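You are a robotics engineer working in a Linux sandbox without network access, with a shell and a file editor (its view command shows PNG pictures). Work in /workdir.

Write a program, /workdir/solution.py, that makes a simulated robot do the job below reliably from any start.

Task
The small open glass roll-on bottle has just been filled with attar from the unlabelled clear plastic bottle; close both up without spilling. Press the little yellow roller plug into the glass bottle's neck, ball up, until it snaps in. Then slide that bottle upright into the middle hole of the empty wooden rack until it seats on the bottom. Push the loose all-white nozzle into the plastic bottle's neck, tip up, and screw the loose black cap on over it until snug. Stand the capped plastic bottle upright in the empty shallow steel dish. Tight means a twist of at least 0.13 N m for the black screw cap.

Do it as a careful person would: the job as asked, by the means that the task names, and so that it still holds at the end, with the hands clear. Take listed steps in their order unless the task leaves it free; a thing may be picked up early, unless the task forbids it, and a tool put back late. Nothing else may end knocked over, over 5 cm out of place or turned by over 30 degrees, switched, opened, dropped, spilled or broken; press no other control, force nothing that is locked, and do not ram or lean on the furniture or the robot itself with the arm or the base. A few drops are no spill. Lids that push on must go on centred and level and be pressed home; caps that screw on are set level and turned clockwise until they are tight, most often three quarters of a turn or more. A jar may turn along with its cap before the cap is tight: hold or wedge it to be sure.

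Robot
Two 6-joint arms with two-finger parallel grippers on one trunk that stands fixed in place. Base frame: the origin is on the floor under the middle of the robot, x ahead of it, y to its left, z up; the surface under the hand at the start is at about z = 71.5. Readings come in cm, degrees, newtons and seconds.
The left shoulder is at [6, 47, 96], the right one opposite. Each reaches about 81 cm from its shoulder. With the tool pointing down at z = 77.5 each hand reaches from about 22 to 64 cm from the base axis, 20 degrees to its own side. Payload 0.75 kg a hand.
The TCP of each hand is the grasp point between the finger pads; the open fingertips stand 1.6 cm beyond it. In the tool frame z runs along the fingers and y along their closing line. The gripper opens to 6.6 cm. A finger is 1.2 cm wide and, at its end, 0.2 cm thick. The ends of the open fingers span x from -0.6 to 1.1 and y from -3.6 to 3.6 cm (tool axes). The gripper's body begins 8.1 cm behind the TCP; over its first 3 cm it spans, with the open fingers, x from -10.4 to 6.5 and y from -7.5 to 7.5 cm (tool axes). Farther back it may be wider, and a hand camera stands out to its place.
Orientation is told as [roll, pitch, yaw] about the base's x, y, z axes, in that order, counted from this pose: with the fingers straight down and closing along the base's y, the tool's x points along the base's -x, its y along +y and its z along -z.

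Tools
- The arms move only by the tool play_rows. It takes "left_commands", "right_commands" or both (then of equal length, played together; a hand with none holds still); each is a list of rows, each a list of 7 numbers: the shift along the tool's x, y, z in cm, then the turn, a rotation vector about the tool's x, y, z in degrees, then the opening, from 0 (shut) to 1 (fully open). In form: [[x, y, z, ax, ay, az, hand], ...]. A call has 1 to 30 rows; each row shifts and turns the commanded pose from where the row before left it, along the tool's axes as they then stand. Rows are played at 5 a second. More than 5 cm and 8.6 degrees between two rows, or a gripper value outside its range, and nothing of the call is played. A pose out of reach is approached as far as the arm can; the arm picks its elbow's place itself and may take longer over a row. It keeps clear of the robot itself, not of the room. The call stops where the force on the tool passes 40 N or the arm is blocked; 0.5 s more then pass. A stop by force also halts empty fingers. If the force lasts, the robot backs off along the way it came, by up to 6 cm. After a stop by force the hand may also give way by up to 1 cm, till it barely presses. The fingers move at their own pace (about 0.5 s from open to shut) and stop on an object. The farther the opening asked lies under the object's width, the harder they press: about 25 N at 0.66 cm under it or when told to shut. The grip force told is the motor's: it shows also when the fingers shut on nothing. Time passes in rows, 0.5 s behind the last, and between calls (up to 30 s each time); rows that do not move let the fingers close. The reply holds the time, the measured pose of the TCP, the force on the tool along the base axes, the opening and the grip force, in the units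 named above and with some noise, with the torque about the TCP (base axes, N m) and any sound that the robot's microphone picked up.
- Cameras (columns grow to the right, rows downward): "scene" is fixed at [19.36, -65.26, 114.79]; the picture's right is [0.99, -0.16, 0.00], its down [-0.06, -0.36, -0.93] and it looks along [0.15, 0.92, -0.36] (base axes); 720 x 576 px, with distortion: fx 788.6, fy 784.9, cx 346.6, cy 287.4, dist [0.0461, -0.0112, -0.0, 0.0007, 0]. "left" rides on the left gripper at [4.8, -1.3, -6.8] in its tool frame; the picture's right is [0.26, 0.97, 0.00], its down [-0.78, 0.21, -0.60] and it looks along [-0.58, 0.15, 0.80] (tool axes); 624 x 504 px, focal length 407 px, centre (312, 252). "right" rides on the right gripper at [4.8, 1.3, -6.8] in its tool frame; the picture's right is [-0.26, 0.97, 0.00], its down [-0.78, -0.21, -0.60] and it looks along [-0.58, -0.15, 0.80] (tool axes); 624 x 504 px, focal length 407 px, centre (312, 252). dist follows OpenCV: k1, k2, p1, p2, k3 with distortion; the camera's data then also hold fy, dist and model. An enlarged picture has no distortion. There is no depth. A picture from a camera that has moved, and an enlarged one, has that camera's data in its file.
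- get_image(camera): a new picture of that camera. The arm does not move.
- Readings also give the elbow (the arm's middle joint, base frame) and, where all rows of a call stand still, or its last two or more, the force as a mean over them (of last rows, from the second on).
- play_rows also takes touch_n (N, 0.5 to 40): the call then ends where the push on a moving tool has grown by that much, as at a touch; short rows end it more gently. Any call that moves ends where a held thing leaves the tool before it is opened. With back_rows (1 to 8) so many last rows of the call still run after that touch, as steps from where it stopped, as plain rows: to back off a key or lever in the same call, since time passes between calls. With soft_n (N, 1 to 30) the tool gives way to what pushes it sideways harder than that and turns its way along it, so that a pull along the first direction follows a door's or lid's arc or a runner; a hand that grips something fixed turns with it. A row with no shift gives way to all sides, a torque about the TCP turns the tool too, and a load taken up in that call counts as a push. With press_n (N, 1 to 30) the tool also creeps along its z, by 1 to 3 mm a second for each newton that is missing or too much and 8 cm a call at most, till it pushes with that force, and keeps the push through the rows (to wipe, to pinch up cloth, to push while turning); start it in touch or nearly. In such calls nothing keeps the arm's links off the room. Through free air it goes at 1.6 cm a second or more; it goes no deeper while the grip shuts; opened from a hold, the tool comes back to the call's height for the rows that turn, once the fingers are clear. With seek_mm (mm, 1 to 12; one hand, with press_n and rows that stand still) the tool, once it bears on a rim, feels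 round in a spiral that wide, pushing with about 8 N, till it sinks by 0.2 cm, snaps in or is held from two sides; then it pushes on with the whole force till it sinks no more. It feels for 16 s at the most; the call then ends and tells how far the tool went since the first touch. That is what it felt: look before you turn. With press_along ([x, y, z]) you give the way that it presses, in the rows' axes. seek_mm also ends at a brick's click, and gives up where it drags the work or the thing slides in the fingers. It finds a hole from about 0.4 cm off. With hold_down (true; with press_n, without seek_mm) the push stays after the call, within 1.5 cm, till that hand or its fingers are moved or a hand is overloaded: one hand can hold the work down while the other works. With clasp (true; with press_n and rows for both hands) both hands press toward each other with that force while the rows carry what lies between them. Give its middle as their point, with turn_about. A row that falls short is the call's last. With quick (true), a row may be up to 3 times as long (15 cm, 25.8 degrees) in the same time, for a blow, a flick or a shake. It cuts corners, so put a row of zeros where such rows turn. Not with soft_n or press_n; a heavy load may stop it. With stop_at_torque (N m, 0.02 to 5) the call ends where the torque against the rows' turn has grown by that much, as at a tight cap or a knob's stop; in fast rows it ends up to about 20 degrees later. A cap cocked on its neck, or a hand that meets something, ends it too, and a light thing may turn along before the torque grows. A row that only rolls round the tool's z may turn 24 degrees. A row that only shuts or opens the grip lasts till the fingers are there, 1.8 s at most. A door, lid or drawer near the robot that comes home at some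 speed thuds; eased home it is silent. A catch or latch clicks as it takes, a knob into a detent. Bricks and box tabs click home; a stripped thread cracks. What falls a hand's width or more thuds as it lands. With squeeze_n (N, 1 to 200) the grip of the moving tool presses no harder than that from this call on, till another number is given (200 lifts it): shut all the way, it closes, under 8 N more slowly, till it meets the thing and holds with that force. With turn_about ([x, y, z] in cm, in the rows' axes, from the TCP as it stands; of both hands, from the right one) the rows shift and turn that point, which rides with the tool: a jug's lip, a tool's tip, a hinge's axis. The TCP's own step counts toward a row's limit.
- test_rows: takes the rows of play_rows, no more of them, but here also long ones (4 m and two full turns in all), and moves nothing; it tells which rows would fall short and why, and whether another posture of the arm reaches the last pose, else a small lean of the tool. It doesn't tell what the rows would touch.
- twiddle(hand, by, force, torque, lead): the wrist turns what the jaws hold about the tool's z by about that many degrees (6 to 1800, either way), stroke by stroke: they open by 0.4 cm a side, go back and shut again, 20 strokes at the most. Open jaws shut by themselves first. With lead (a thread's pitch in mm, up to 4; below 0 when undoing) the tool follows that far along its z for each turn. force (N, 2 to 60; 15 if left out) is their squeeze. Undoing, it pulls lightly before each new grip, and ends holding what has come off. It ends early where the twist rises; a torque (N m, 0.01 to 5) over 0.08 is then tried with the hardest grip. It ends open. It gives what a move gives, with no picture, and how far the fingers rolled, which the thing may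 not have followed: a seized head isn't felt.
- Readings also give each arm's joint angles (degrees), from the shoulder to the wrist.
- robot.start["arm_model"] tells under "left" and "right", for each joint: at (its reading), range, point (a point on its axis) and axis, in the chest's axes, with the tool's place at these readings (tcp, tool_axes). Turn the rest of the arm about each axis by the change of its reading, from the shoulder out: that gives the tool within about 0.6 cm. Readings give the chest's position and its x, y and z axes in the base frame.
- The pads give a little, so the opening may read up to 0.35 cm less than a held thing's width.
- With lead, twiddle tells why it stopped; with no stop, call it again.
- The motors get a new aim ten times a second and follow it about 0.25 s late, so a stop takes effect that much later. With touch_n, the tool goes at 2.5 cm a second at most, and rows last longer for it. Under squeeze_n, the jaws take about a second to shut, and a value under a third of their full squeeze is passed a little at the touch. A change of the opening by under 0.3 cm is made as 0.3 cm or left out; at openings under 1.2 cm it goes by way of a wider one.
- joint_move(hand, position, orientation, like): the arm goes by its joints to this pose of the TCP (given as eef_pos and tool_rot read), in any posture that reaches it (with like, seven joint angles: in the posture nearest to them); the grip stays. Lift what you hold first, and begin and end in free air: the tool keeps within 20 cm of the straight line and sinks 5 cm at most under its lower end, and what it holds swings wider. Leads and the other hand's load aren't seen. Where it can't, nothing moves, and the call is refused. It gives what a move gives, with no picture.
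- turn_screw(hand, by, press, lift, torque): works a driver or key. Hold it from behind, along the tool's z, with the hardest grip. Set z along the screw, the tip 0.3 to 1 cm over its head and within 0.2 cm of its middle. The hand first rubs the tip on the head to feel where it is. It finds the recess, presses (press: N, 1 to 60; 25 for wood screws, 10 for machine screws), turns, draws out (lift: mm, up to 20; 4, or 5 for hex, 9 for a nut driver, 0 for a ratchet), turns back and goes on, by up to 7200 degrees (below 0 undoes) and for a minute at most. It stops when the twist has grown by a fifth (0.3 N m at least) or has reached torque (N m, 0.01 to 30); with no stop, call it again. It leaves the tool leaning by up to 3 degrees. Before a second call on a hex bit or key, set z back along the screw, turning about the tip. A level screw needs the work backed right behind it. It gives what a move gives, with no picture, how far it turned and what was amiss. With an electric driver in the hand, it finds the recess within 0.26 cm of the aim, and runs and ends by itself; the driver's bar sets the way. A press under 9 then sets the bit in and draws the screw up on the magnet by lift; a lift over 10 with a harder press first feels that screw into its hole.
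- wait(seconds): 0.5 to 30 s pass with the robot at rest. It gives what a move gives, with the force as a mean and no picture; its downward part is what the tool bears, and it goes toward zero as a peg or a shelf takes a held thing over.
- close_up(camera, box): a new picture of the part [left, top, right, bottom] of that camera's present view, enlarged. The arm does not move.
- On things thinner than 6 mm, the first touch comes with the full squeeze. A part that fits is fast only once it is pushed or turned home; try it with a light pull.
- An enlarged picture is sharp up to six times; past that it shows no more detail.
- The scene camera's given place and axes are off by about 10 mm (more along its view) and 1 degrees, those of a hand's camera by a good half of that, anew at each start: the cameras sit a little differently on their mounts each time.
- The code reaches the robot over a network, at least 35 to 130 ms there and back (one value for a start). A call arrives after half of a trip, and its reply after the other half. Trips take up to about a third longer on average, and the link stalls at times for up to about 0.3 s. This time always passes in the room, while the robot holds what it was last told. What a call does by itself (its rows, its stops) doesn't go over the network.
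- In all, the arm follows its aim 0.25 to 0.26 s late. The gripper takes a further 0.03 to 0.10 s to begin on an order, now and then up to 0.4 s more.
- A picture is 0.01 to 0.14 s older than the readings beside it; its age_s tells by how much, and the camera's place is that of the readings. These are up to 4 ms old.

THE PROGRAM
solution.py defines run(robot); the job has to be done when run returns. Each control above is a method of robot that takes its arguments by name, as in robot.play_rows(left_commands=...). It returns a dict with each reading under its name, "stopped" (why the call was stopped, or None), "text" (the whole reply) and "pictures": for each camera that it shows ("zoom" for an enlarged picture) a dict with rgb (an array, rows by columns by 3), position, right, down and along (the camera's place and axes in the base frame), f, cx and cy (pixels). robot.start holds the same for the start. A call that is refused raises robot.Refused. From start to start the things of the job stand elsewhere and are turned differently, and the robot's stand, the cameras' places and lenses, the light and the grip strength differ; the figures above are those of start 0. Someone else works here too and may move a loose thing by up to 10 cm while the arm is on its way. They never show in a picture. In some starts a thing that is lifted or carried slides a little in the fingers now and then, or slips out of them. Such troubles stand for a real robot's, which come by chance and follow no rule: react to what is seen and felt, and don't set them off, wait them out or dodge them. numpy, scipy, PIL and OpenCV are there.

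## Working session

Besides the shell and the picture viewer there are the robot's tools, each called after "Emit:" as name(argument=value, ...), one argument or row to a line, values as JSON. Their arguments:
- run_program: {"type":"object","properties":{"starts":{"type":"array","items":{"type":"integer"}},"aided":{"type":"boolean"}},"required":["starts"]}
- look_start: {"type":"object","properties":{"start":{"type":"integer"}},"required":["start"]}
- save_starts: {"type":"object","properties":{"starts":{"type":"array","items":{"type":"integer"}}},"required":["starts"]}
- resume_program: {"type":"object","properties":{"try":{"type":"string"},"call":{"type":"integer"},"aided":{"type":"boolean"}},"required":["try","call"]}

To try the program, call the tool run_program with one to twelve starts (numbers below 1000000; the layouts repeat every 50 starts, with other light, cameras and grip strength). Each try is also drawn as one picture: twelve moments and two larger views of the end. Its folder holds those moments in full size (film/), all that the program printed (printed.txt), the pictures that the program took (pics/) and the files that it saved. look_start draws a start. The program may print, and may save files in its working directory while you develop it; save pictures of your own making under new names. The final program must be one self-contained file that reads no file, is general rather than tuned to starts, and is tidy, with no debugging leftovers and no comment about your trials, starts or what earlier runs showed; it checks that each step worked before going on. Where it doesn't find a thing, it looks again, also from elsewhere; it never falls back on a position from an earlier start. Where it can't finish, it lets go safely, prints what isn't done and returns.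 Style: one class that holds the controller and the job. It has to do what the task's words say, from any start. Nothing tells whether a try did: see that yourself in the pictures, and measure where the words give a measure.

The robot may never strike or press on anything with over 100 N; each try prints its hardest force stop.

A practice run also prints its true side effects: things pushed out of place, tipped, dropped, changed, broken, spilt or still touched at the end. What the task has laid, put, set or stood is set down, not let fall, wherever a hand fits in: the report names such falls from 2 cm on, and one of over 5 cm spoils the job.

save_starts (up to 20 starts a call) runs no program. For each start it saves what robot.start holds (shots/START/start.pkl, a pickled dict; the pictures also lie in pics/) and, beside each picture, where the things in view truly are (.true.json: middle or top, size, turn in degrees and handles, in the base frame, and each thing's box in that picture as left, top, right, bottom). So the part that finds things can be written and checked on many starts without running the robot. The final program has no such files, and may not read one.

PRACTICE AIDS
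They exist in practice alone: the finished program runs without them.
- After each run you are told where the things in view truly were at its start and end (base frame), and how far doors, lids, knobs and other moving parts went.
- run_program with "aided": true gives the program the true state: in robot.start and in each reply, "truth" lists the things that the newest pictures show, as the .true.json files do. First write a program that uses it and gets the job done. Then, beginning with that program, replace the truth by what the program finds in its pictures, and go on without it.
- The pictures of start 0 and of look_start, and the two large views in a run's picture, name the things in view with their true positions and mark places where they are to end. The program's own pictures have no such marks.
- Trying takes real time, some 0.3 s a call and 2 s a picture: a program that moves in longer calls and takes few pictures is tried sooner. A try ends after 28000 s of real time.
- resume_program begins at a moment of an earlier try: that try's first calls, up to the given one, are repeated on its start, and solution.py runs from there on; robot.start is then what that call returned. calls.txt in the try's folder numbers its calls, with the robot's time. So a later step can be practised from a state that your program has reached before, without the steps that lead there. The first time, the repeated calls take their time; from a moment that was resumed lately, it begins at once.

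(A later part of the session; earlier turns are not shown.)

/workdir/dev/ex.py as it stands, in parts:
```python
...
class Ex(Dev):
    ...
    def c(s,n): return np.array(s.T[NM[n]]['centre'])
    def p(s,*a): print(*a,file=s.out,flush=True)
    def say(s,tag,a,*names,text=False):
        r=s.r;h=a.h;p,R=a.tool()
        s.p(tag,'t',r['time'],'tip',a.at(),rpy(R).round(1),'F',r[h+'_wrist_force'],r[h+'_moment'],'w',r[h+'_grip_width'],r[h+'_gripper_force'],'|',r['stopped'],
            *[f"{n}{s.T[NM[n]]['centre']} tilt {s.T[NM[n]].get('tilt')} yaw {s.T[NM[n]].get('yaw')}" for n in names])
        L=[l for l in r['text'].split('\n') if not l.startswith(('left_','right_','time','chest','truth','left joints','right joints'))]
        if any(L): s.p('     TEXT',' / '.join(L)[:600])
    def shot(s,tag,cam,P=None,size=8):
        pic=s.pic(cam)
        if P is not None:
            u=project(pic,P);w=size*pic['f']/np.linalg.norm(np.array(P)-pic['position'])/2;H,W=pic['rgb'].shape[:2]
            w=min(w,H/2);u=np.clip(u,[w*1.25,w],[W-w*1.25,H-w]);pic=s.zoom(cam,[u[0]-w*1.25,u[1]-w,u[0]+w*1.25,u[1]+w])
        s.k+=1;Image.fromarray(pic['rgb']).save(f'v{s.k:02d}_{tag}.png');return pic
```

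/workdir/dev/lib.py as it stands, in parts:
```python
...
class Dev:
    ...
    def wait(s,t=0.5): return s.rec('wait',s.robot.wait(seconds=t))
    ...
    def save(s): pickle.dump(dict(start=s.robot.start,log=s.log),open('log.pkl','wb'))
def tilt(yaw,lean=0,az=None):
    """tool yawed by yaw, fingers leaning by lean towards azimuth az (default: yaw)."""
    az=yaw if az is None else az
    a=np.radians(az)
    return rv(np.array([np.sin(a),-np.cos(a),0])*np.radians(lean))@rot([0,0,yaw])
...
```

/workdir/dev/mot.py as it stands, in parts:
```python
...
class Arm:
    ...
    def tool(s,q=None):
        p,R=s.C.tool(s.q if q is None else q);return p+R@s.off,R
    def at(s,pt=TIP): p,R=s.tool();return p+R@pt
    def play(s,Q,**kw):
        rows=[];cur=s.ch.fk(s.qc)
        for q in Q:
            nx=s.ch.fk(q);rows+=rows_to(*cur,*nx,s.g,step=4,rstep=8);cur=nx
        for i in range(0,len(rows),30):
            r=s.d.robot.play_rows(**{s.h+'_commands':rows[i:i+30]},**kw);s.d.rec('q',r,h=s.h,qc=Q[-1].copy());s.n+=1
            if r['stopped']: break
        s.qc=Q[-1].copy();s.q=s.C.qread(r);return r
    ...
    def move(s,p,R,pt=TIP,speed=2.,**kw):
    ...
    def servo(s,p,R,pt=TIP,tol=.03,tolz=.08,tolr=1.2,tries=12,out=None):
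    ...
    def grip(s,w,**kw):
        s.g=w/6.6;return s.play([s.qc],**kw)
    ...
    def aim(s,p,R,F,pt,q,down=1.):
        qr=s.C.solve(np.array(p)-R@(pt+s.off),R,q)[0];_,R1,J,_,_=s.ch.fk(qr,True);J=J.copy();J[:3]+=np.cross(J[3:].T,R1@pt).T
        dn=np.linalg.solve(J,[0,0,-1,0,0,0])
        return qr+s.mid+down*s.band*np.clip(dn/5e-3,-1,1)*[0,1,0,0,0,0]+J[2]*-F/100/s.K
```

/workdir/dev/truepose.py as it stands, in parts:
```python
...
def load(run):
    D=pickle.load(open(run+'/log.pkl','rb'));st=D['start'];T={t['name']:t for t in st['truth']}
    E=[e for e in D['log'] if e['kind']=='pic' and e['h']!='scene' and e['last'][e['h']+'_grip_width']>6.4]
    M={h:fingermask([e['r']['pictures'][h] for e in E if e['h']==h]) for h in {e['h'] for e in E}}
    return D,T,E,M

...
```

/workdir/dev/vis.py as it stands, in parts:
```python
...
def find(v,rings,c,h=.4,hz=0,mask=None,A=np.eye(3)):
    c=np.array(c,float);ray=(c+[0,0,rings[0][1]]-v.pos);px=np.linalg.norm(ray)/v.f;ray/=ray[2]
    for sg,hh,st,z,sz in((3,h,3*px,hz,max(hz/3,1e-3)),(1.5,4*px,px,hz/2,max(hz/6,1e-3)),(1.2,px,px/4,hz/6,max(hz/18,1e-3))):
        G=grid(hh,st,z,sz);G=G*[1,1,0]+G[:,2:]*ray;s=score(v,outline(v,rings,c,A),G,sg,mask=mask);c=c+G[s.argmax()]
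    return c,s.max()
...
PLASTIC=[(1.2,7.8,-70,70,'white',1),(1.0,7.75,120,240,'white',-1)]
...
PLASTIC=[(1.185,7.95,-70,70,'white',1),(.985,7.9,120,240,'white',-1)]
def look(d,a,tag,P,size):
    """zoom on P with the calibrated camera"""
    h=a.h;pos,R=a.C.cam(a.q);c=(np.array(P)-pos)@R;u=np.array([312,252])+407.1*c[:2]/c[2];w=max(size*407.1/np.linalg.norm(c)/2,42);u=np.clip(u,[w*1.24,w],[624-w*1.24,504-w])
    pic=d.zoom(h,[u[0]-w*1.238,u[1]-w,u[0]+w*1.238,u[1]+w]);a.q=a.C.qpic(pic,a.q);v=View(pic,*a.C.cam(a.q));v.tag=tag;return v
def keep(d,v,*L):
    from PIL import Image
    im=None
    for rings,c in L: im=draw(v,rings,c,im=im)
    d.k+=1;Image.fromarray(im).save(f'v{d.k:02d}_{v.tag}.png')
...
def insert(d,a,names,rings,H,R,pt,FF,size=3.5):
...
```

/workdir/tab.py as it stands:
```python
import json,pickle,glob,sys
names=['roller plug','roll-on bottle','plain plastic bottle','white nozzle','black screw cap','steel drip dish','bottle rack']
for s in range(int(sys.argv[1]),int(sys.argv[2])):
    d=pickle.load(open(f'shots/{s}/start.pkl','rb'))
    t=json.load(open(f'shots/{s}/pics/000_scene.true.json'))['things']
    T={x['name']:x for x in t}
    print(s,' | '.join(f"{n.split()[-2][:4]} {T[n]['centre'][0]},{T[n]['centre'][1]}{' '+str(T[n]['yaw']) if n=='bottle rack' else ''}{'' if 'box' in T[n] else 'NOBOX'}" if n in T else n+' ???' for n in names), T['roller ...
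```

```bash
cd /workdir && python3 tab.py 0 50; cat dev/truepose.py; cat mont.py
```

```text
0 roll 43.0,11.0 | roll 44.4,16.1 | plas 30.7,6.2 | whit 38.0,15.0 | scre 38.0,-11.0 | drip 49.5,-6.0 | bott 53.0,11.0 -90.0 [71.5, 73.1] [0.01, 0.01, 96.01]
1 roll 43.0,6.0 | roll 30.8,6.5 | plas 32.1,-10.5 | whit 38.0,10.0 | scre 38.0,-16.0 | drip 49.2,-13.9 | bott 53.0,6.0 -90.0 [71.5, 73.1] [-0.0, -0.0, 96.0]
2 roll 38.0,11.0 | roll 31.4,4.3 | plas 28.3,-2.3 | whit 33.0,15.0 | scre 33.0,-11.0 | drip 44.1,-6.0 | bott 48.0,11.0 -90.0 [71.5, 73.1] [0.0, -0.01, 96.01]
3 roll 38.0,6.0 | roll 29.1,-11.7 | plas 30.0,0.8 | whit 33.0,10.0 | scre 33.0,-16.0 | drip 44.5,-11.0 | bott 48.0,6.0 -90.0 [71.5, 73.1] [0.0, 0.01, 95.99]
4 roll 38.0,6.0 | roll 29.4,-10.9 | plas 35.5,-10.7 | whit 33.0,10.0 | scre 33.0,-16.0 | drip 44.5,-11.0 | bott 48.0,6.0 -90.0 [71.5, 73.1] [-0.0, 0.0, 95.99]
5 roll 38.0,11.0 | roll 34.5,5.8 | plas 41.1,-15.8 | whit 33.0,15.0 | scre 33.0,-11.0 | drip 44.5,-6.0 | bott 48.0,11.0 -90.0 [71.5, 73.1] [-0.02, 0.0, 96.01]
6 roll 38.0,16.0 | roll 41.3,7.1 | plas 31.4,-12.8 | whit 33.0,20.0 | scre 33.0,-6.0 | drip 44.5,-1.0 | bott 48.0,16.0 -90.0 [71.5, 73.1] [0.01, -0.01, 96.0]
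7 roll 38.0,11.0 | roll 40.8,2.6 | plas 25.7,-9.4 | whit 33.0,15.0 | scre 33.0,-11.0 | drip 44.5,-6.0 | bott 48.0,11.0 -90.0 [71.5, 73.1] [-0.0, 0.01, 96.01]
8 roll 48.0,11.0 | roll 35.5,8.8 | plas 31.8,-7.1 | whit 43.0,15.0 | scre 43.0,-11.0 | drip 54.5,-6.0 | bott 58.0,11.0 -90.0 [71.5, 73.1] [0.0, 0.0, 95.99]
9 roll 43.0,6.0 | roll 30.9,-7.5 | plas 35.1,-1.5 | whit 38.0,10.0 | scre 38.0,-16.0 | drip 48.9,-13.4 | bott 53.0,6.0 -90.0 [71.5, 73.1] [-0.0, 0.02, 95.99]
10 roll 38.0,16.0 | roll 33.2,14.2 | plas 26.3,-7.6 | whit 33.0,20.0 | scre 33.0,-6.0 | drip 44.5,-1.0 | bott 48.0,16.0 -90.0 [71.5, 73.1] [0.02, -0.0, 96.0]
11 roll 38.0,16.0 | roll 33.5,13.5 | plas 25.3,10.5 | whit 33.0,20.0 | scre 33.0,-6.0 | drip 44.5,-1.0 | bott 48.0,16.0 -90.0 [71.5, 73.1] [-0.0, 0.01, 96.0]
12 roll 38.0,11.0 | roll 38.1,2.7 | plas 24.5,-11.1 | whit 33.0,15.0 | scre 33.0,-11.0 | drip 44.5,-6.0 | bott 48.0,11.0 -90.0 [71.5, 73.1] [0.0, 0.01, 95.99]
13 roll 38.0,6.0 | roll 25.8,-4.0 | plas 34.1,-6.8 | whit 33.0,10.0 | scre 33.0,-16.0 | drip 44.3,-16.3 | bott 48.0,6.0 -90.0 [71.5, 73.1] [0.02, 0.02, 96.0]
14 roll 43.0,16.0 | roll 44.2,9.2 | plas 27.7,-3.0 | whit 38.0,20.0 | scre 38.0,-6.0 | drip 49.5,-1.0 | bott 53.0,16.0 -90.0 [71.5, 73.1] [-0.01, 0.01, 96.0]
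15 roll 38.0,6.0 | roll 24.8,11.9 | plas 26.4,-4.5 | whit 33.0,10.0 | scre 33.0,-16.0 | drip 44.5,-11.0 | bott 48.0,6.0 -90.0 [71.5, 73.1] [0.01, 0.02, 96.0]
16 roll 38.0,11.0 | roll 20.6,-2.3 | plas 26.4,6.7 | whit 33.0,15.0 | scre 33.0,-11.0 | drip 43.6,-16.5 | bott 48.0,11.0 -90.0 [71.5, 73.1] [-0.01, -0.01, 96.0]
17 roll 43.0,16.0 | roll 29.3,0.2 | plas 40.3,8.7 | whit 38.0,20.0 | scre 38.0,-6.0 | drip 49.5,-1.0 | bott 53.0,16.0 -90.0 [71.5, 73.1] [0.01, 0.0, 95.99]
18 roll 43.0,11.0 | roll 45.2,1.6 | plas 29.7,-13.1 | whit 38.0,15.0 | scre 38.0,-11.0 | drip 49.5,-6.0 | bott 53.0,11.0 -90.0 [71.5, 73.1] [-0.0, 0.01, 96.0]
19 roll 38.0,6.0 | roll 31.9,4.8 | plas 25.5,-16.0 | whit 33.0,10.0 | scre 33.0,-16.0 | drip 43.6,-19.6 | bott 48.0,6.0 -90.0 [71.5, 73.1] [0.0, 0.01, 96.01]
20 roll 43.0,16.0 | roll 30.7,14.8 | plas 45.4,-11.8 | whit 38.0,20.0 | scre 38.0,-6.0 | drip 49.5,-1.0 | bott 53.0,16.0 -90.0 [71.5, 73.1] [-0.01, 0.0, 96.0]
21 roll 38.0,11.0 | roll 29.8,4.6 | plas 33.0,-17.7 | whit 33.0,15.0 | scre 33.0,-11.0 | drip 44.5,-6.0 | bott 48.0,11.0 -90.0 [71.5, 73.1] [0.02, -0.0, 95.99]
22 roll 38.0,11.0 | roll 25.8,18.0 | plas 30.8,1.6 | whit 33.0,15.0 | scre 33.0,-11.0 | drip 44.5,-6.0 | bott 48.0,11.0 -90.0 [71.5, 73.1] [0.03, -0.0, 96.01]
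23 roll 38.0,16.0 | roll 29.5,11.3 | plas 30.3,2.8 | whit 33.0,20.0 | scre 33.0,-6.0 | drip 44.5,-1.0 | bott 48.0,16.0 -90.0 [71.5, 73.1] [0.01, 0.0, 96.0]
24 roll 43.0,11.0 | roll 33.1,-5.6 | plas 31.5,-13.9 | whit 38.0,15.0 | scre 38.0,-11.0 | drip 49.5,-6.0 | bott 53.0,11.0 -90.0 [71.5, 73.1] [-0.01, 0.01, 96.0]
25 roll 38.0,16.0 | roll 27.8,12.5 | plas 27.2,5.6 | whit 33.0,20.0 | scre 33.0,-6.0 | drip 44.5,-1.0 | bott 48.0,16.0 -90.0 [71.5, 73.1] [0.03, 0.0, 95.99]
26 roll 38.0,6.0 | roll 24.6,10.4 | plas 35.6,0.7 | whit 33.0,10.0 | scre 33.0,-16.0 | drip 44.5,-11.0 | bott 48.0,6.0 -90.0 [71.5, 73.1] [0.01, -0.0, 96.02]
27 roll 43.0,11.0 | roll 26.2,5.9 | plas 36.4,-0.9 | whit 38.0,15.0 | scre 38.0,-11.0 | drip 49.1,-6.2 | bott 53.0,11.0 -90.0 [71.5, 73.1] [-0.01, 0.01, 95.99]
28 roll 43.0,6.0 | roll 37.8,-2.9 | plas 45.5,-1.5 | whit 38.0,10.0 | scre 38.0,-16.0 | drip 49.5,-11.0 | bott 53.0,6.0 -90.0 [71.5, 73.1] [0.01, -0.03, 96.02]
29 roll 38.0,11.0 | roll 36.9,17.5 | plas 35.7,6.2 | whit 33.0,15.0 | scre 33.0,-11.0 | drip 43.8,-10.7 | bott 48.0,11.0 -90.0 [71.5, 73.1] [-0.0, 0.01, 96.0]
30 roll 38.0,16.0 | roll 35.0,13.2 | plas 30.7,4.6 | whit 33.0,20.0 | scre 33.0,-6.0 | drip 43.5,-4.8 | bott 48.0,16.0 -90.0 [71.5, 73.1] [0.01, -0.0, 96.02]
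31 roll 43.0,16.0 | roll 33.7,19.1 | plas 38.0,2.2 | whit 38.0,20.0 | scre 38.0,-6.0 | drip 49.5,-1.0 | bott 53.0,16.0 -90.0 [71.5, 73.1] [-0.01, 0.01, 95.99]
32 roll 38.0,11.0 | roll 24.9,1.5 | plas 31.1,-17.4 | whit 33.0,15.0 | scre 33.0,-11.0 | drip 44.5,-6.0 | bott 48.0,11.0 -90.0 [71.5, 73.1] [0.0, 0.0, 95.99]
33 roll 38.0,11.0 | roll 33.5,6.3 | plas 25.6,3.4 | whit 33.0,15.0 | scre 33.0,-11.0 | drip 44.5,-6.0 | bott 48.0,11.0 -90.0 [71.5, 73.1] [0.01, -0.01, 95.99]
34 roll 38.0,16.0 | roll 31.2,3.2 | plas 23.4,4.0 | whit 33.0,20.0 | scre 33.0,-6.0 | drip 44.5,-1.0 | bott 48.0,16.0 -90.0 [71.5, 73.1] [-0.0, -0.01, 96.0]
35 roll 43.0,6.0 | roll 37.0,5.4 | plas 40.5,-22.1 | whit 38.0,10.0 | scre 38.0,-16.0 | drip 49.5,-11.0 | bott 53.0,6.0 -90.0 [71.5, 73.1] [0.0, -0.01, 96.0]
36 roll 38.0,11.0 | roll 35.2,5.9 | plas 22.8,1.1 | whit 33.0,15.0 | scre 33.0,-11.0 | drip 43.9,-16.7 | bott 48.0,11.0 -90.0 [71.5, 73.1] [-0.01, -0.0, 96.0]
37 roll 43.0,11.0 | roll 28.1,1.5 | plas 35.0,6.1 | whit 38.0,15.0 | scre 38.0,-11.0 | drip 49.5,-6.0 | bott 53.0,11.0 -90.0 [71.5, 73.1] [-0.01, 0.01, 96.0]
38 roll 38.0,16.0 | roll 28.2,13.7 | plas 27.5,2.4 | whit 33.0,20.0 | scre 33.0,-6.0 | drip 44.5,-1.0 | bott 48.0,16.0 -90.0 [71.5, 73.1] [0.0, 0.01, 96.01]
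39 roll 48.0,11.0 | roll 30.7,-2.2 | plas 37.0,-3.5 | whit 43.0,15.0 | scre 43.0,-11.0 | drip 54.5,-6.0 | bott 58.0,11.0 -90.0 [71.5, 73.1] [0.01, 0.0, 96.01]
40 roll 33.0,6.0 | roll 28.7,1.4 | plas 23.4,-5.4 | whit 28.0,10.0 | scre 28.0,-16.0 | drip 39.5,-11.0 | bott 43.0,6.0 -90.0 [71.5, 73.1] [-0.01, -0.01, 96.0]
41 roll 38.0,6.0 | roll 38.4,-1.2 | plas 29.3,-9.4 | whit 33.0,10.0 | scre 33.0,-16.0 | drip 44.5,-11.0 | bott 48.0,6.0 -90.0 [71.5, 73.1] [0.0, 0.0, 96.0]
42 roll 38.0,6.0 | roll 28.7,8.2 | plas 34.3,-23.4 | whit 33.0,10.0 | scre 33.0,-16.0 | drip 44.5,-11.0 | bott 48.0,6.0 -90.0 [71.5, 73.1] [-0.01, -0.01, 95.98]
43 roll 38.0,11.0 | roll 25.5,5.6 | plas 25.2,-4.1 | whit 33.0,15.0 | scre 33.0,-11.0 | drip 44.5,-6.0 | bott 48.0,11.0 -90.0 [71.5, 73.1] [0.01, 0.01, 96.0]
44 roll 38.0,11.0 | roll 33.2,7.2 | plas 24.8,-10.9 | whit 33.0,15.0 | scre 33.0,-11.0 | drip 44.5,-6.0 | bott 48.0,11.0 -90.0 [71.5, 73.1] [-0.02, -0.01, 96.0]
45 roll 38.0,6.0 | roll 38.5,-8.6 | plas 24.3,-10.1 | whit 33.0,10.0 | scre 33.0,-16.0 | drip 43.5,-22.3 | bott 48.0,6.0 -90.0 [71.5, 73.1] [0.01, 0.01, 95.98]
46 roll 48.0,11.0 | roll 29.6,2.4 | plas 41.6,-17.7 | whit 43.0,15.0 | scre 43.0,-11.0 | drip 54.5,-6.0 | bott 58.0,11.0 -90.0 [71.5, 73.1] [-0.0, -0.02, 96.0]
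47 roll 38.0,11.0 | roll 24.5,5.1 | plas 31.2,2.5 | whit 33.0,15.0 | scre 33.0,-11.0 | drip 44.3,-5.2 | bott 48.0,11.0 -90.0 [71.5, 73.1] [-0.0, -0.01, 96.0]
48 roll 38.0,16.0 | roll 28.9,5.9 | plas 23.6,-1.9 | whit 33.0,20.0 | scre 33.0,-6.0 | drip 44.5,-1.0 | bott 48.0,16.0 -90.0 [71.5, 73.1] [-0.01, 0.01, 96.0]
49 roll 33.0,16.0 | roll 33.9,12.8 | plas 32.3,-12.1 | whit 28.0,20.0 | scre 28.0,-6.0 | drip 39.5,-1.0 | bott 43.0,16.0 -90.0 [71.5, 73.1] [0.0, -0.0, 96.01]
import sys; sys.path.insert(0,'/workdir/dev')
from lib import *
import cv2
from scipy.optimize import least_squares
from scipy.ndimage import map_coordinates as mc
def seg(a,b,n,trim=0.12):
    t=np.linspace(trim,1-trim,n)[:,None];a=np.array(a,float);b=np.array(b,float)
    return a+(b-a)*t,np.tile(unit(b-a),(n,1))
def rect(cx,cy,hx,hy,z,nx,ny,flip=False):
    c=[(cx+hx,cy-hy,z),(cx+hx,cy+hy,z),(cx-hx,cy+hy,z),(cx-hx,cy-hy,z)]
    S=[seg(c[i],c[(i+1)%4],(ny,nx)[i%2],0.04 if (ny,nx)[i%2]>10 else 0.15) for i in range(4)]
    P=np.vstack([s[0] for s in S]);T=np.vstack([s[1] for s in S])
    return P,(-T if flip else T)
def circ(c,r,z,n):
    a=np.arange(n)*2*np.pi/n
    return np.c_[c[0]+r*np.cos(a),c[1]+r*np.sin(a),np.full(n,z)],np.c_[-np.sin(a),np.cos(a),0*a]
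def model(T,g):
    c=T['bottle rack']['centre']
    L=[rect(c[0],c[1],2.6-g[0],9.6-g[0],g[4],8,30)]+[rect(c[0],c[1]+g[1]*k,1.1+g[2],1.1+g[2],g[4],4,4,True) for k in range(-2,3)]
    L.append(circ(T['white nozzle']['centre'],g[3],g[5],16))
    L.append(circ(T['roller plug']['centre'],0.6,72.35,12))
    P=np.vstack([l[0] for l in L]);Tn=np.vstack([l[1] for l in L]);kind=np.zeros(len(P),int)
    p,t=circ(T['black screw cap']['centre'],g[6],74.1,16);P=np.vstack([P,p]);Tn=np.vstack([Tn,t]);kind=np.r_[kind,[2]*16]
    for x in g[7:]:
        p,t=seg((c[0]+x,c[1]-60,71.5),(c[0]+x,c[1]+35,71.5),60,0);P=np.vstack([P,p]);Tn=np.vstack([Tn,t]);kind=np.r_[kind,[1]*60]
    return P,Tn,kind
def proj(P,pos,R):
    c=(P-pos)@R; z=np.maximum(c[:,2],1e-3)
    return np.c_[311.5+407.1*c[:,0]/z,251.5+407.1*c[:,1]/z]
def normals(P,Tn,pos,R):
    u=proj(P,pos,R);t=proj(P+0.01*Tn,pos,R)-u;t/=np.linalg.norm(t,axis=1)[:,None]+1e-12
    return u,np.c_[t[:,1],-t[:,0]]
def samp(im,u): return mc(im,[u[...,1],u[...,0]],order=1,mode='nearest')
def search(G,mask,P,Tn,kind,pos,R,w):
    u,n=normals(P,Tn,pos,R);s=np.arange(-w,w+.01,.25);U=u[:,None]+n[:,None]*s[None,:,None]
    a=samp(G,U+.75*n[:,None]);b=samp(G,U-.75*n[:,None]);e=a-b
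    e[kind==2]*=-1
    l=np.minimum(samp(G,U+2.5*n[:,None]),samp(G,U-2.5*n[:,None]))-samp(G,U)
    e[kind==1]=l[kind==1]
    from scipy.ndimage import gaussian_filter1d as gf
    e=gf(e,2,axis=1,mode='nearest')
    i=e.argmax(1);k=np.arange(len(u));j=np.clip(i,1,len(s)-2)
    dd=np.clip(.5*(e[k,j-1]-e[k,j+1])/(e[k,j-1]-2*e[k,j]+e[k,j+1]-1e-9),-1,1)
    q=U[k,j]+n*(dd*.25)[:,None]
    ok=(e[k,i]>10)&(i>0)&(i<len(s)-1)&(samp(mask,q)<.01)&(u>3).all(1)&(u<[620,500]).all(1)
    return q,n,ok
def fit(pic,mask,T,g,init=None):
    G=cv2.GaussianBlur(pic['rgb'][...,1].astype(np.float32),(0,0),.7)
    pos=np.array(pic['position']);R=camR(pic);P,Tn,kind=model(T,g)
    if init is None:
        Gb=cv2.GaussianBlur(G,(0,0),2.);gx=cv2.Sobel(Gb,cv2.CV_32F,1,0)*(1-mask);gy=cv2.Sobel(Gb,cv2.CV_32F,0,1)*(1-mask)
        best=(-1,);m=kind==0
        for roll in range(-8,9,2):
          for dz in(-1,0,1):
            Rr=R@rv([0,0,np.radians(roll)]);pp=pos+[0,0,dz];u,n=normals(P[m],Tn[m],pp,Rr)
            d=np.stack(np.meshgrid(np.arange(-60,61,2),np.arange(-60,61,2)),-1).reshape(-1,1,2)
            U=np.clip(np.rint(u[None]+d).astype(int),0,[623,503])
            sc=np.clip(gx[U[...,1],U[...,0]]*n[:,0]+gy[U[...,1],U[...,0]]*n[:,1],-60,60).sum(1)
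            i=sc.argmax()
            if sc[i]>best[0]: best=(sc[i],Rr,pp,u+d[i],P[m])
        _,R,pos,q,Pm=best
        ok=(q>0).all(1)&(q<[623,503]).all(1)
        x=least_squares(lambda x:(proj(Pm[ok],pos,R@rv(x))-q[ok]).ravel(),np.zeros(3)).x;R=R@rv(x)
    else: pos,R=init
    p0=np.array(pic['position'])
    for w in(7,5,4,3,2.5,2.5):
        q,n,ok=search(G,mask,P,Tn,kind,pos,R,w)
        f=lambda x:np.r_[((proj(P[ok],pos+x[:3],R@rv(x[3:]))-q[ok])*n[ok]).sum(1),(pos+x[:3]-p0)*.3]
        r=least_squares(f,np.zeros(6),loss='soft_l1',f_scale=.4);pos=pos+r.x[:3];R=R@rv(r.x[3:])
    return pos,R,(q,n,ok),np.median(abs(r.fun))
def fingermask(pics):
    m=(np.max([p['rgb'].max(2) for p in pics],0)<110).astype(np.uint8)
    m=cv2.morphologyEx(m,cv2.MORPH_OPEN,np.ones((5,5)))
    return cv2.dilate(m,np.ones((11,11))).astype(np.float32)
def load(run):
    D=pickle.load(open(run+'/log.pkl','rb'));st=D['start'];T={t['name']:t for t in st['truth']}
    E=[e for e in D['log'] if e['kind']=='pic' and e['h']!='scene' and e['last'][e['h']+'_grip_width']>6.4]
    M={h:fingermask([e['r']['pictures'][h] for e in E if e['h']==h]) for h in {e['h'] for e in E}}
    return D,T,E,M

if __name__=='__main__':
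    from scipy.sparse import lil_matrix
    D,T,E,M=load(sys.argv[1]);g=np.array([0.03,3.6,0.0,1.0,74.6,72.7,1.28,-14.05,1.8,17.6])
    poses=[fit(e['r']['pictures'][e['h']],M[e['h']],T,g[:7])[:2] for e in E]
    for it in range(2):
        F=[fit(e['r']['pictures'][e['h']],M[e['h']],T,g,p) for e,p in zip(E,poses)]
        free=[0,1,2,3,5,6,7,8,9]
        def f(x):
            gg=g.copy();gg[free]+=x[:9];P=model(T,gg)[0];o=[]
            for i,(pos,R,(q,n,ok),_) in enumerate(F):
                y=x[9+6*i:15+6*i];o.append(((proj(P[ok],pos+y[:3],R@rv(y[3:]))-q[ok])*n[ok]).sum(1))
            return np.concatenate(o)
        N=np.cumsum([0]+[a[2][2].sum() for a in F]);S=lil_matrix((N[-1],9+6*len(F)));S[:,:9]=1
        for i in range(len(F)):S[N[i]:N[i+1],9+6*i:15+6*i]=1
        r=least_squares(f,np.zeros(9+6*len(F)),jac_sparsity=S,loss='soft_l1',f_scale=.3,x_scale='jac',max_nfev=25)
        g[free]+=r.x[:9];poses=[(a[0]+r.x[9+6*i:12+6*i],a[1]@rv(r.x[12+6*i:15+6*i])) for i,a in enumerate(F)]
        print(g.round(3).tolist(),np.median(abs(r.fun)),np.std(r.fun))
    pickle.dump([(e['h'],e['last'],e['cmd'],{k:v for k,v in e['r']['pictures'][e['h']].items() if k!='rgb'},p,np.median(abs(r.fun[N[i]:N[i+1]]))) for i,(e,p) in enumerate(zip(E,poses))],open(sys.argv[1]+'/poses.pkl','wb'))
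import sys
from PIL import Image, ImageDraw
def mont(files,out,cols=3,scale=1.0):
    ims=[Image.open(f).convert('RGB') for f in files]
    w=int(max(i.width for i in ims)*scale);h=int(max(i.height for i in ims)*scale)
    rows=(len(ims)+cols-1)//cols
    W=Image.new('RGB',(w*cols,h*rows))
    for i,(im,f) in enumerate(zip(ims,files)):
        if scale!=1: im=im.resize((int(im.width*scale),int(im.height*scale)),Image.LANCZOS)
        ImageDraw.Draw(im).text((3,3),'/'.join(f.split('/')[-3:]).replace('/pics',''),fill=(0,255,0))
        W.paste(im,(w*(i%cols),h*(i//cols)))
    W.save(out)
if __name__=='__main__':
    mont(sys.argv[4:],sys.argv[1],int(sys.argv[2]),float(sys.argv[3]))
```

```bash
cd /workdir && python3 mont.py m1.png 3 1 start0/pics/000_scene.png start0/pics/000_left.png start0/pics/000_right.png; cat shots/0/pics/*left.true.json | head -c 2500; ls runs/019_start0 runs/019_start0/film
```

```text
{"time_s": 0.0, "things": [{"name": "roller plug", "centre": [43.0, 11.0, 72.3], "size": [1.2, 1.2, 1.6], "yaw": -90.0, "tilt": 0, "foot_top_z": [71.5, 73.1], "box": [60, 3, 80, 20]}, {"name": "roll-on bottle", "centre": [44.4, 16.1, 74.8], "size": [1.8, 1.8, 6.6], "yaw": 35.0, "tilt": 0, "foot_top_z": [71.5, 78.1], "box": [103, 31, 150, 72]}, {"name": "third rack hole", "top": [53.0, 11.0, 72.3], "size": [2.2, 2.2], "yaw": -90.0}, {"name": "plain plastic bottle", "centre": [30.7, 6.2, 76.1], "size": [4.6, 4.6, 9.2], "yaw": 74.0, "tilt": 0, "foot_top_z": [71.5, 80.6]}, {"name": "steel drip dish", "centre": [49.5, -6.0, 72.4], "size": [10.0, 10.0, 1.7], "yaw": -90.0, "tilt": 0, "foot_top_z": [71.5, 73.2]}, {"name": "black screw cap", "centre": [38.0, -11.0, 72.8], "size": [2.6, 2.6, 2.6], "yaw": -90.0, "tilt": 0, "foot_top_z": [71.5, 74.1]}, {"name": "white nozzle",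 "centre": [38.0, 15.0, 72.6], "size": [2.0, 2.0, 2.2], "yaw": -90.0, "tilt": 0, "foot_top_z": [71.5, 73.6]}, {"name": "bottle rack", "centre": [53.0, 11.0, 73.0], "size": [19.2, 5.2, 3.1], "yaw": -90.0, "tilt": 0, "foot_top_z": [71.5, 74.6], "box": [0, 84, 192, 183]}, {"name": "tester card", "centre": [58.0, -14.0, 71.5], "size": [8.5, 5.5, 0.1], "yaw": -95.0, "tilt": 0, "foot_top_z": [71.5, 71.6]}, {"name": "felt pen", "centre": [56.4, 26.1, 71.9], "size": [0.9, 0.8, 7.8], "yaw": 8.0, "tilt": 90, "foot_top_z": [71.4, 72.5], "box": [205, 180, 280, 191]}, {"name": "syringe", "centre": [63.5, 27.2, 72.4], "size": [1.8, 2.9, 8.6], "yaw": -96.0, "tilt": 90, "foot_top_z": [71.4, 73.3], "box": [205, 221, 283, 255]}, {"name": "syringe plunger", "centre": [63.4, 25.4, 72.4], "handles": [[63.0, 21.6, 72.4]], "moves": "slides", "axis": [-0.1, -0.99, 0.01], "now": -0.0, "shut_open": [0.0, 5.8], "box": [194, 223, 273, 254]}, {"name": "gold cap", "centre": [55.0, 50.2, 73.0], "size": [1.8, 1.8, 2.2], "yaw": -90.0, "tilt": 0, "foot_top_z": [71.9, 74.1], "box": [454, 205, 471, 217]}, {"name": "small glass beaker", "centre": [59.0, -28.0, 74.4], "size": [4.4, 4.4, 5.9], "yaw": -90.0, "tilt": 0, "foot_top_z": [71.5, 77.4]}, {"name": "gold cap", "centre": [57.5, 51.0, 73.0], "size": [1.8, 1.8, 2.2], "yaw": -90.0, "tilt": 0, "foot_top_z": [71.9, 74.1]}, {"name": "gold cap", "centre": [56.0, 53.1, 73.0], "size": [1.8, 1.8, 2.2], "yaw": -90.0, "tilt": 0, "foot_top_z": [71.9, 74.1], "box": [473, 216, 492, 229]}]}runs/019_start0:
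calls.txt
film
film.png
log.pkl
o.txt
pics
printed.txt
solution.py
v01_grip.png
v02_neck.png
v03_in.png
v04_home.png
v05_end.png
v06_hole.png
v07_grip.png
v08_neck.png
v09_in.png
v10_home.png
v11_end.png

runs/019_start0/film:
00_0s.png
01_11s.png
02_23s.png
03_35s.png
04_48s.png
05_58s.png
06_71s.png
07_81s.png
08_94s.png
09_106s.png
10_119s.png
11_126s.png
```

View /workdir/m1.png

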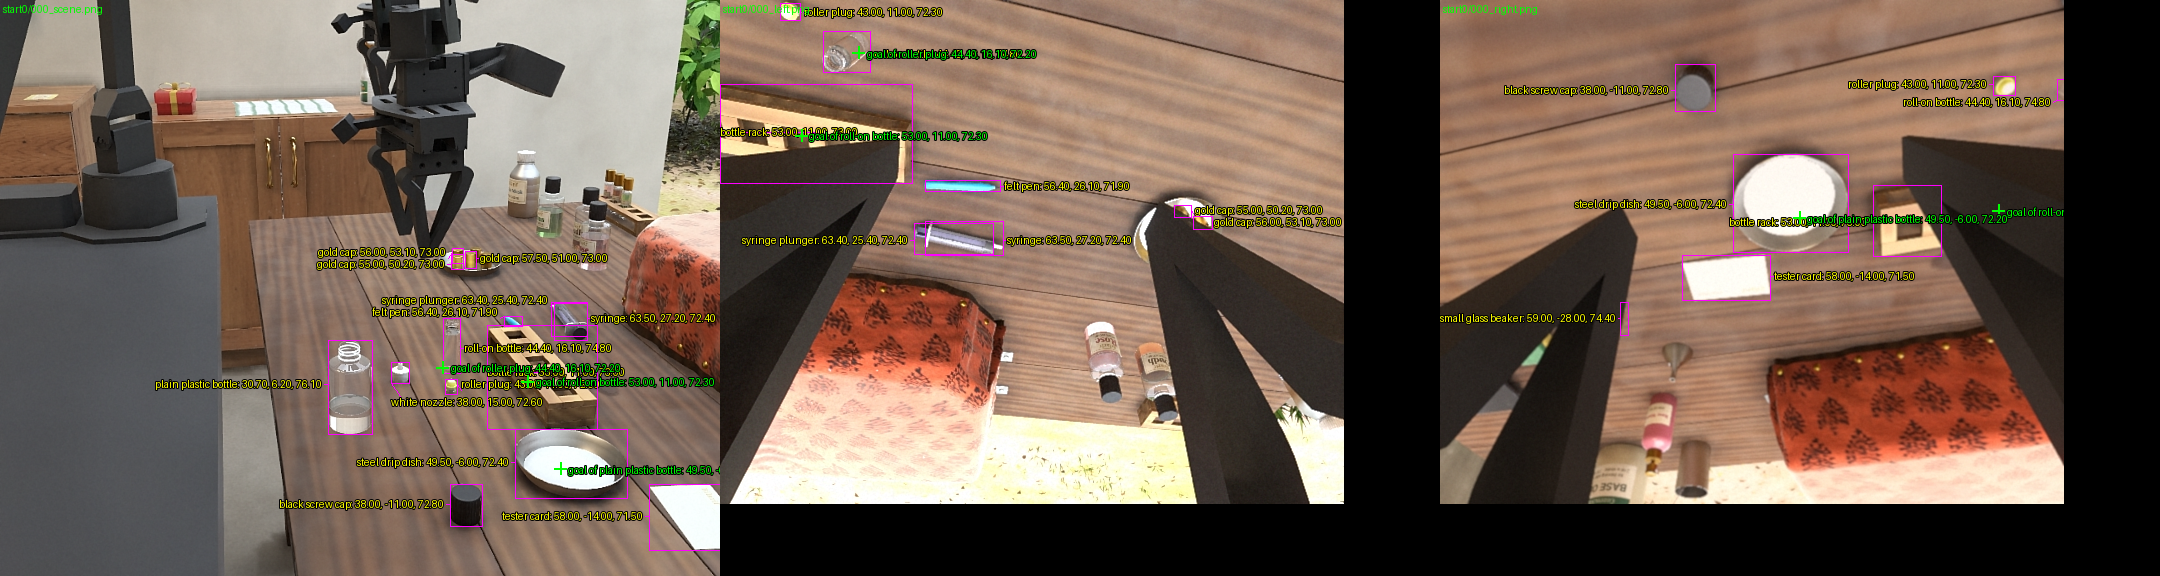

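```bash
cd /workdir && tail -n 4 runs/019_start2/calls.txt runs/019_start0/calls.txt; grep -v TEXT runs/019_start2/o.txt | tail -n 8 | cut -c1-330; grep -v TEXT runs/019_start0/o.txt | tail -n 3 | cut -c1-330; python3 - <<'E'
import pickle
st=pickle.load(open('shots/0/start.pkl','rb'))
print(st.keys())
for h in('left','right'):
    m=st['arm_model'][h]
    for k,v in m.items(): print(h,k,v)
E
```

```text
==> runs/019_start2/calls.txt <==
104 127.2 s play_rows
105 128.4 s wait
106 128.5 s close_up
107 133.2 s play_rows

==> runs/019_start0/calls.txt <==
111 121.2 s play_rows
112 122.3 s wait
113 122.3 s close_up
114 126.2 s play_rows
F2 [-0.01 -0.03 -0.59] t 115.5 tip [28.4  -2.5  81.72] [ -0.   -0.1 -54.7] F [-7.3, 17.6, 5.8] [-0.12, -0.04, -0.01] w 0.49 32.7 | None nozzle[28.4, -2.5, 81.2] tilt 12 yaw -90.0 plastic[28.5, -2.6, 76.1] tilt 0 yaw -180.0
F5 [ 0.01 -0.08 -0.63] t 116.8 tip [28.43 -2.54 81.68] [ -0.   -0.3 -54.7] F [0.9, -2.2, 14.0] [0.43, 0.19, 0.01] w 0.49 33.5 | None nozzle[28.4, -2.5, 81.2] tilt 11 yaw -90.0 plastic[28.5, -2.6, 76.1] tilt 0 yaw -180.0
F8 [ 0.03 -0.11 -1.09] t 118.0 tip [28.44 -2.57 81.22] [ -0.1  -0.4 -54.7] F [2.8, -8.8, 15.1] [0.37, 0.1, 0.0] w 0.49 32.6 | None nozzle[28.4, -2.5, 80.7] tilt 1 yaw -90.0 plastic[28.4, -2.5, 76.1] tilt 1 yaw -180.0
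F11 [ 0.1  -0.18 -1.12] t 119.3 tip [28.51 -2.62 81.19] [ -0.1  -0.7 -54.7] F [1.9, -1.4, 20.3] [0.29, 0.22, 0.01] w 0.49 32.9 | None nozzle[28.4, -2.5, 80.7] tilt 0 yaw -90.0 plastic[28.4, -2.5, 76.1] tilt 0 yaw -180.0
F14 [ 0.1  -0.19 -1.12] t 120.5 tip [28.52 -2.64 81.19] [ -0.2  -0.8 -54.7] F [-2.2, 4.9, 23.2] [-0.21, -0.2, 0.0] w 0.49 32.5 | None nozzle[28.4, -2.5, 80.7] tilt 0 yaw -90.0 plastic[28.4, -2.5, 76.1] tilt 0 yaw -180.0
F17 [ 0.11 -0.18 -1.12] t 121.8 tip [28.53 -2.63 81.19] [ -0.2  -0.8 -54.7] F [4.7, -9.8, 29.9] [0.33, 0.28, 0.03] w 0.46 33.1 | None nozzle[28.4, -2.5, 80.7] tilt 0 yaw -90.0 plastic[28.4, -2.5, 76.1] tilt 0 yaw -180.0
F20 [ 0.09 -0.2  -1.13] t 123.3 tip [28.5  -2.65 81.18] [ -0.3  -0.8 -54.6] F [-2.2, 3.6, -0.4] [-0.27, -0.14, 0.02] w 0.49 33.2 | stopped in row 3 (left hand): the force on the tool passed its limit at 40 N (the readings are from after the stop); the commanded pose is now the measured one nozzle[28.4, -2.5, 80.7] tilt 0 yaw -90
end t 128.4 tip [28.9  -3.22 87.36] [ -0.6  -4.2 -54.8] F [0.4, 0.2, -7.2] [-0.38, -0.06, -0.02] w 2.99 0.1 | None nozzle[29.1, -3.6, 80.7] tilt 0 yaw -89.0 plastic[29.1, -3.6, 76.1] tilt 0 yaw -179.0
F17 [ 0.15 -0.15 -1.12] t 115.9 tip [30.78  6.15 81.03] [ -0.2  -0.7 -39.9] F [-2.5, 1.2, 30.6] [0.28, -0.02, -0.05] w 0.54 25.1 | None nozzle[30.7, 6.1, 80.7] tilt 0 yaw -75.0 plastic[30.7, 6.1, 76.1] tilt 0 yaw 75.0
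F20 [ 0.15 -0.14 -1.14] t 117.1 tip [30.78  6.16 81.01] [ -0.2  -0.7 -39.9] F [-8.4, 12.2, 30.3] [-0.42, -0.34, -0.05] w 0.54 24.9 | None nozzle[30.7, 6.1, 80.7] tilt 0 yaw -75.0 plastic[30.7, 6.1, 76.1] tilt 0 yaw 75.0
end t 122.3 tip [30.6   6.33 84.15] [ -0.1  -0.3 -40. ] F [0.8, -0.3, -8.4] [-0.3, -0.27, 0.01] w 3.05 0.0 | None nozzle[30.7, 6.1, 80.7] tilt 0 yaw -75.0 plastic[30.7, 6.1, 76.1] tilt 0 yaw 75.0
dict_keys(['stopped', 'text', 'time', 'left_eef_pos', 'left_tool_rot', 'left_wrist_force', 'left_moment', 'left_grip_width', 'left_gripper_force', 'left_joint angles', 'left_elbow', 'right_eef_pos', 'right_tool_rot', 'right_wrist_force', 'right_moment', 'right_grip_width', 'right_gripper_force', 'right_joint angles', 'right_elbow', 'chest position', 'chest axes', 'pictures', 'arm_model'])
left at [28.04, 3.57, 0.0, 91.72, 0.0, 85.42, 27.94]
left range [[-175.0, 175.0], [-104.0, 70.0], [0.0, 0.0], [2.0, 178.0], [-175.0, 175.0], [-105.0, 126.0], [-175.0, 175.0]]
left point [[6.0, 47.0, -4.8], [6.0, 47.0, 0.0], [6.0, 47.0, 0.0], [12.89, 43.33, 29.57], [30.47, 33.97, 27.73], [39.26, 29.28, 26.81], [39.15, 29.35, 16.33]]
left axis [[0.0, 0.0, -1.0], [0.4701, 0.8826, 0.0], [0.0, 0.0, 0.0], [0.4701, 0.8826, 0.0], [-0.8789, 0.4681, 0.0922], [0.4701, 0.8826, 0.0], [0.0109, -0.0058, 0.9999]]
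left slides [False, False, False, False, False, False, False]
left tcp [39.05, 29.4, 6.83]
left tool_axes [[-0.9999, 0.001, 0.0101], [0.0011, 1.0, 0.0058], [-0.0101, 0.0058, -0.9999]]
right at [54.76, 30.33, 0.0, 64.23, 0.08, 86.22, 54.54]
right range [[-175.0, 175.0], [-104.0, 70.0], [0.0, 0.0], [2.0, 178.0], [-175.0, 175.0], [-105.0, 126.0], [-175.0, 175.0]]
right point [[6.0, -47.0, -4.81], [6.0, -47.0, 0.0], [6.0, -47.0, 0.0], [17.71, -30.43, 22.89], [29.21, -14.14, 21.29], [34.96, -6.0, 20.5], [34.87, -6.11, 10.02]]
right axis [[0.0, 0.0, 1.0], [-0.8168, 0.577, 0.0], [0.0, 0.0, 0.0], [-0.8168, 0.577, 0.0], [0.5751, 0.8142, -0.0796], [-0.8167, 0.5771, 0.0015], [-0.0091, -0.0104, -0.9999]]
right slides [False, False, False, False, False, False, False]
right tcp [34.79, -6.21, 0.52]
right tool_axes [[-1.0, -0.0029, 0.0084], [-0.003, 0.9999, -0.0104], [-0.0083, -0.0104, -0.9999]]
```

```bash
cd /workdir && cat > solution.py <<'E'
import sys; sys.path.insert(0,'/workdir/dev')
from ex import *
from vis import *
def run(robot):
    np.set_printoptions(precision=2)
    S=2;d=Ex(robot,S);d.ch=None
    d.jm('left',[25,45,100],R0);h='right'
    d.jm(h,[30,-15,92],tilt(0));d.pic(h);d.pic('scene');a=Arm(d,h,S)
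    cp=d.c('cap');b=d.c('plastic');d.p(cp,b)
    R=tilt(50);pt=np.array([0,0,1.68])
    a.move([cp[0],cp[1],84],R,pt);a.grip(5);a.move([cp[0],cp[1],75],R,pt);a.servo([cp[0],cp[1],74.6],R,pt,tol=.06,tolz=.3)
    a.move([cp[0],cp[1],72.7],R,pt,speed=.5);a.servo([cp[0],cp[1],72.6],R,pt,tol=.05,tolz=.1);v=look(d,a,'precap',cp,6);keep(d,v)
    a.grip(0,squeeze_n=200);d.wait(.5);v=look(d,a,'cap',cp,6);keep(d,v);d.say('grip',a,'cap');p,R1=a.tool();pt=R1.T@(np.r_[cp[:2],71.5]-p);d.p('pt',pt)
    a.move([cp[0],cp[1],84],R,pt);top=np.r_[b[:2],80.65]
    a.move(top+[0,0,2]-R[:,0]*2,R,pt);d.wait(.5);v=look(d,a,'neck',top,6);g,s=find(v,PLASTIC,np.r_[b[:2],71.5],.3);keep(d,v,(PLASTIC,g));d.p('neck',g,s);top[:2]=g[:2]
    a.move(top+[0,0,2],R,pt)
    for y in(110,170,215): R=tilt(y);a.move(top+[0,0,2],R,pt)
    a.servo(top+[0,0,1.2],R,pt,tol=.05,tolz=.2);d.say('over',a,'cap','plastic')
    for i in range(8):
        z0=a.at(pt)[2];a.play([a.aim(np.r_[top[:2],z0-.4],R,0,pt,a.q)]*2);d.shot('down','scene',top,10);d.say('down %s'%(a.at(pt)-top),a,'cap','plastic')
        if i>2 and a.at(pt)[2]>z0-.08: break
    y=215
    for k in range(11):
        z0=a.at(pt)[2];Q=[];q=a.q
        for w in range(4):
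            y-=7.5;q=a.aim(np.r_[top[:2],z0-.2],tilt(y),3,pt,a.q+[0,0,0,0,0,np.radians(7.5*(w+1))]);Q.append(q)
        a.play(Q+[Q[-1]]*2);d.shot('turn','scene',top,10);d.say('turn %d %s q6 %.1f'%(y,a.at(pt)-top,np.degrees(a.qc[5]-a.q[5])),a,'cap','plastic')
    d.save()
E
```

```text
(no output)
```

Emit:
resume_program(
  try="019_start2",
  call=107,
  aided=true,
)

```text
start 2: the program crashed; ended at 137 s after 4 calls; force stops 1, the hardest at 40 N; side effects: none; picture: runs/020_start2/film.png
truly, at the start (base frame, cm): roller plug middle [38.0, 11.0, 72.3], turned -90.0 degrees; roll-on bottle middle [31.4, 4.3, 74.8], turned -174.0 degrees; third rack hole top [48.0, 11.0, 72.3], turned -90.0 degrees; plain plastic bottle middle [28.3, -2.3, 76.1], turned 171.0 degrees; steel drip dish middle [44.1, -6.0, 72.4], turned 89.0 degrees; black screw cap middle [33.0, -11.0, 72.8], turned -90.0 degrees; white nozzle middle [33.0, 15.0, 72.6], turned -90.0 degrees; tester card middle [53.0, -14.0, 71.5], turned -95.0 degrees; small glass beaker middle [54.0, -28.0, 74.4], turned -90.0 degrees; bottle rack middle [48.0, 11.0, 73.0], turned -90.0 degrees; small steel funnel middle [64.0, -23.5, 73.5], turned -90.0 degrees
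truly, at the end (base frame, cm): roller plug middle [37.0, 12.6, 72.4], turned -100.0 degrees; roll-on bottle middle [40.3, 12.0, 72.4], turned -99.0 degrees; third rack hole top [48.0, 11.0, 72.3], turned -90.0 degrees; plain plastic bottle middle [29.1, -3.6, 76.1], turned -179.0 degrees; steel drip dish middle [44.1, -6.0, 72.4], turned 89.0 degrees; white nozzle middle [29.1, -3.6, 80.7], turned -89.0 degrees; black screw cap middle [33.0, -11.0, 72.8], turned -90.0 degrees; tester card middle [53.0, -14.0, 71.5], turned -95.0 degrees; small glass beaker middle [54.0, -28.0, 74.4], turned -90.0 degrees; bottle rack middle [48.0, 11.0, 73.0], turned -90.0 degrees; gold cap middle [52.5, 51.0, 73.0], turned -90.0 degrees; tester card middle [31.0, -50.0, 71.5], turned -90.0 degrees; sponge middle [56.0, -39.5, 72.8]; small steel funnel middle [64.0, -23.5, 73.5], turned -90.0 degrees; gold cap middle [54.0, 53.1, 73.0], turned -90.0 degrees; felt pen middle [51.4, 26.1, 71.9], turned 8.0 degrees
truly, parts that move: kitchen scale tare button slides from 0 (shut) to 2 (open) mm: -0 at the start, -0 to -0 on the way, -0 at the end; syringe plunger slides from 0 (shut) to 58 (open) mm: -0 at the start, -0 to -0 on the way, -0 at the end
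jm left [ 25  45 100] [0. 0. 0.] -> [25.16, 44.92, 99.67] [0.0, 0.7, -0.5] [11.7, -1.3, 2.7] 134.7 None
jm right [ 30 -15  92] [0. 0. 0.] -> [29.79, -15.59, 91.53] [-1.1, 0.6, 0.0] [-8.5, -11.8, -0.3] 136.5 None
Traceback (most recent call last):
  File "solution.py", line 8, in run
    d.jm(h,[30,-15,92],tilt(0));d.pic(h);d.pic('scene');a=Arm(d,h,S)
                                                          ~~~^^^^^^^
  File "/workdir/dev/mot.py", line 10, in __init__
    s.d=d;s.h=h;s.C=Cal(d.robot.start if 'arm_model' in d.robot.start else d.st0,h,pickle.load(open(f'/workdir/dev/cal_{start}.pkl','rb'))[h]);s.ch=s.C.ch;s.off=-np.array(DM[start,h])
                    ~~~^^^^^^^^^^^^^^^^^^^^^^^^^^^^^^^^^^^^^^^^^^^^^^^^^^^^^^^^^^^^^^^^^^^^^^^^^^^^^^^^^^^^^^^^^^^^^^^^^^^^^^^^^^^^^^^^^^^^^^^
  File "/workdir/dev/cal.py", line 7, in __init__
    pic=st['pictures'][h];s.mR=s.ch.R.T@camR(pic);s.mp=s.ch.R.T@(pic['position']-s.ch.tcp)
        ~~~~~~~~~~~~~~^^^
KeyError: 'right'
```

```bash
cd /workdir && sed -i "s/Cal(d.robot.start if 'arm_model' in d.robot.start else d.st0,h/Cal(getattr(d,'st0',d.robot.start),h/" dev/mot.py && grep -n "st0" dev/mot.py | cut -c1-200 && head -c 600 solution.py
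```

```text
10:        s.d=d;s.h=h;s.C=Cal(getattr(d,'st0',d.robot.start),h,pickle.load(open(f'/workdir/dev/cal_{start}.pkl','rb'))[h]);s.ch=s.C.ch;s.off=-np.array(DM[start,h])
import sys; sys.path.insert(0,'/workdir/dev')
from ex import *
from vis import *
def run(robot):
    np.set_printoptions(precision=2)
    S=2;d=Ex(robot,S);d.ch=None
    d.jm('left',[25,45,100],R0);h='right'
    d.jm(h,[30,-15,92],tilt(0));d.pic(h);d.pic('scene');a=Arm(d,h,S)
    cp=d.c('cap');b=d.c('plastic');d.p(cp,b)
    R=tilt(50);pt=np.array([0,0,1.68])
    a.move([cp[0],cp[1],84],R,pt);a.grip(5);a.move([cp[0],cp[1],75],R,pt);a.servo([cp[0],cp[1],74.6],R,pt,tol=.06,tolz=.3)
    a.move([cp[0],cp[1],72.7],R,pt,speed=.5);a.servo([cp[0],cp[1],72.6],R,pt,tol=.05,tolz=.1);v=look(d,a,'precap',cp
```

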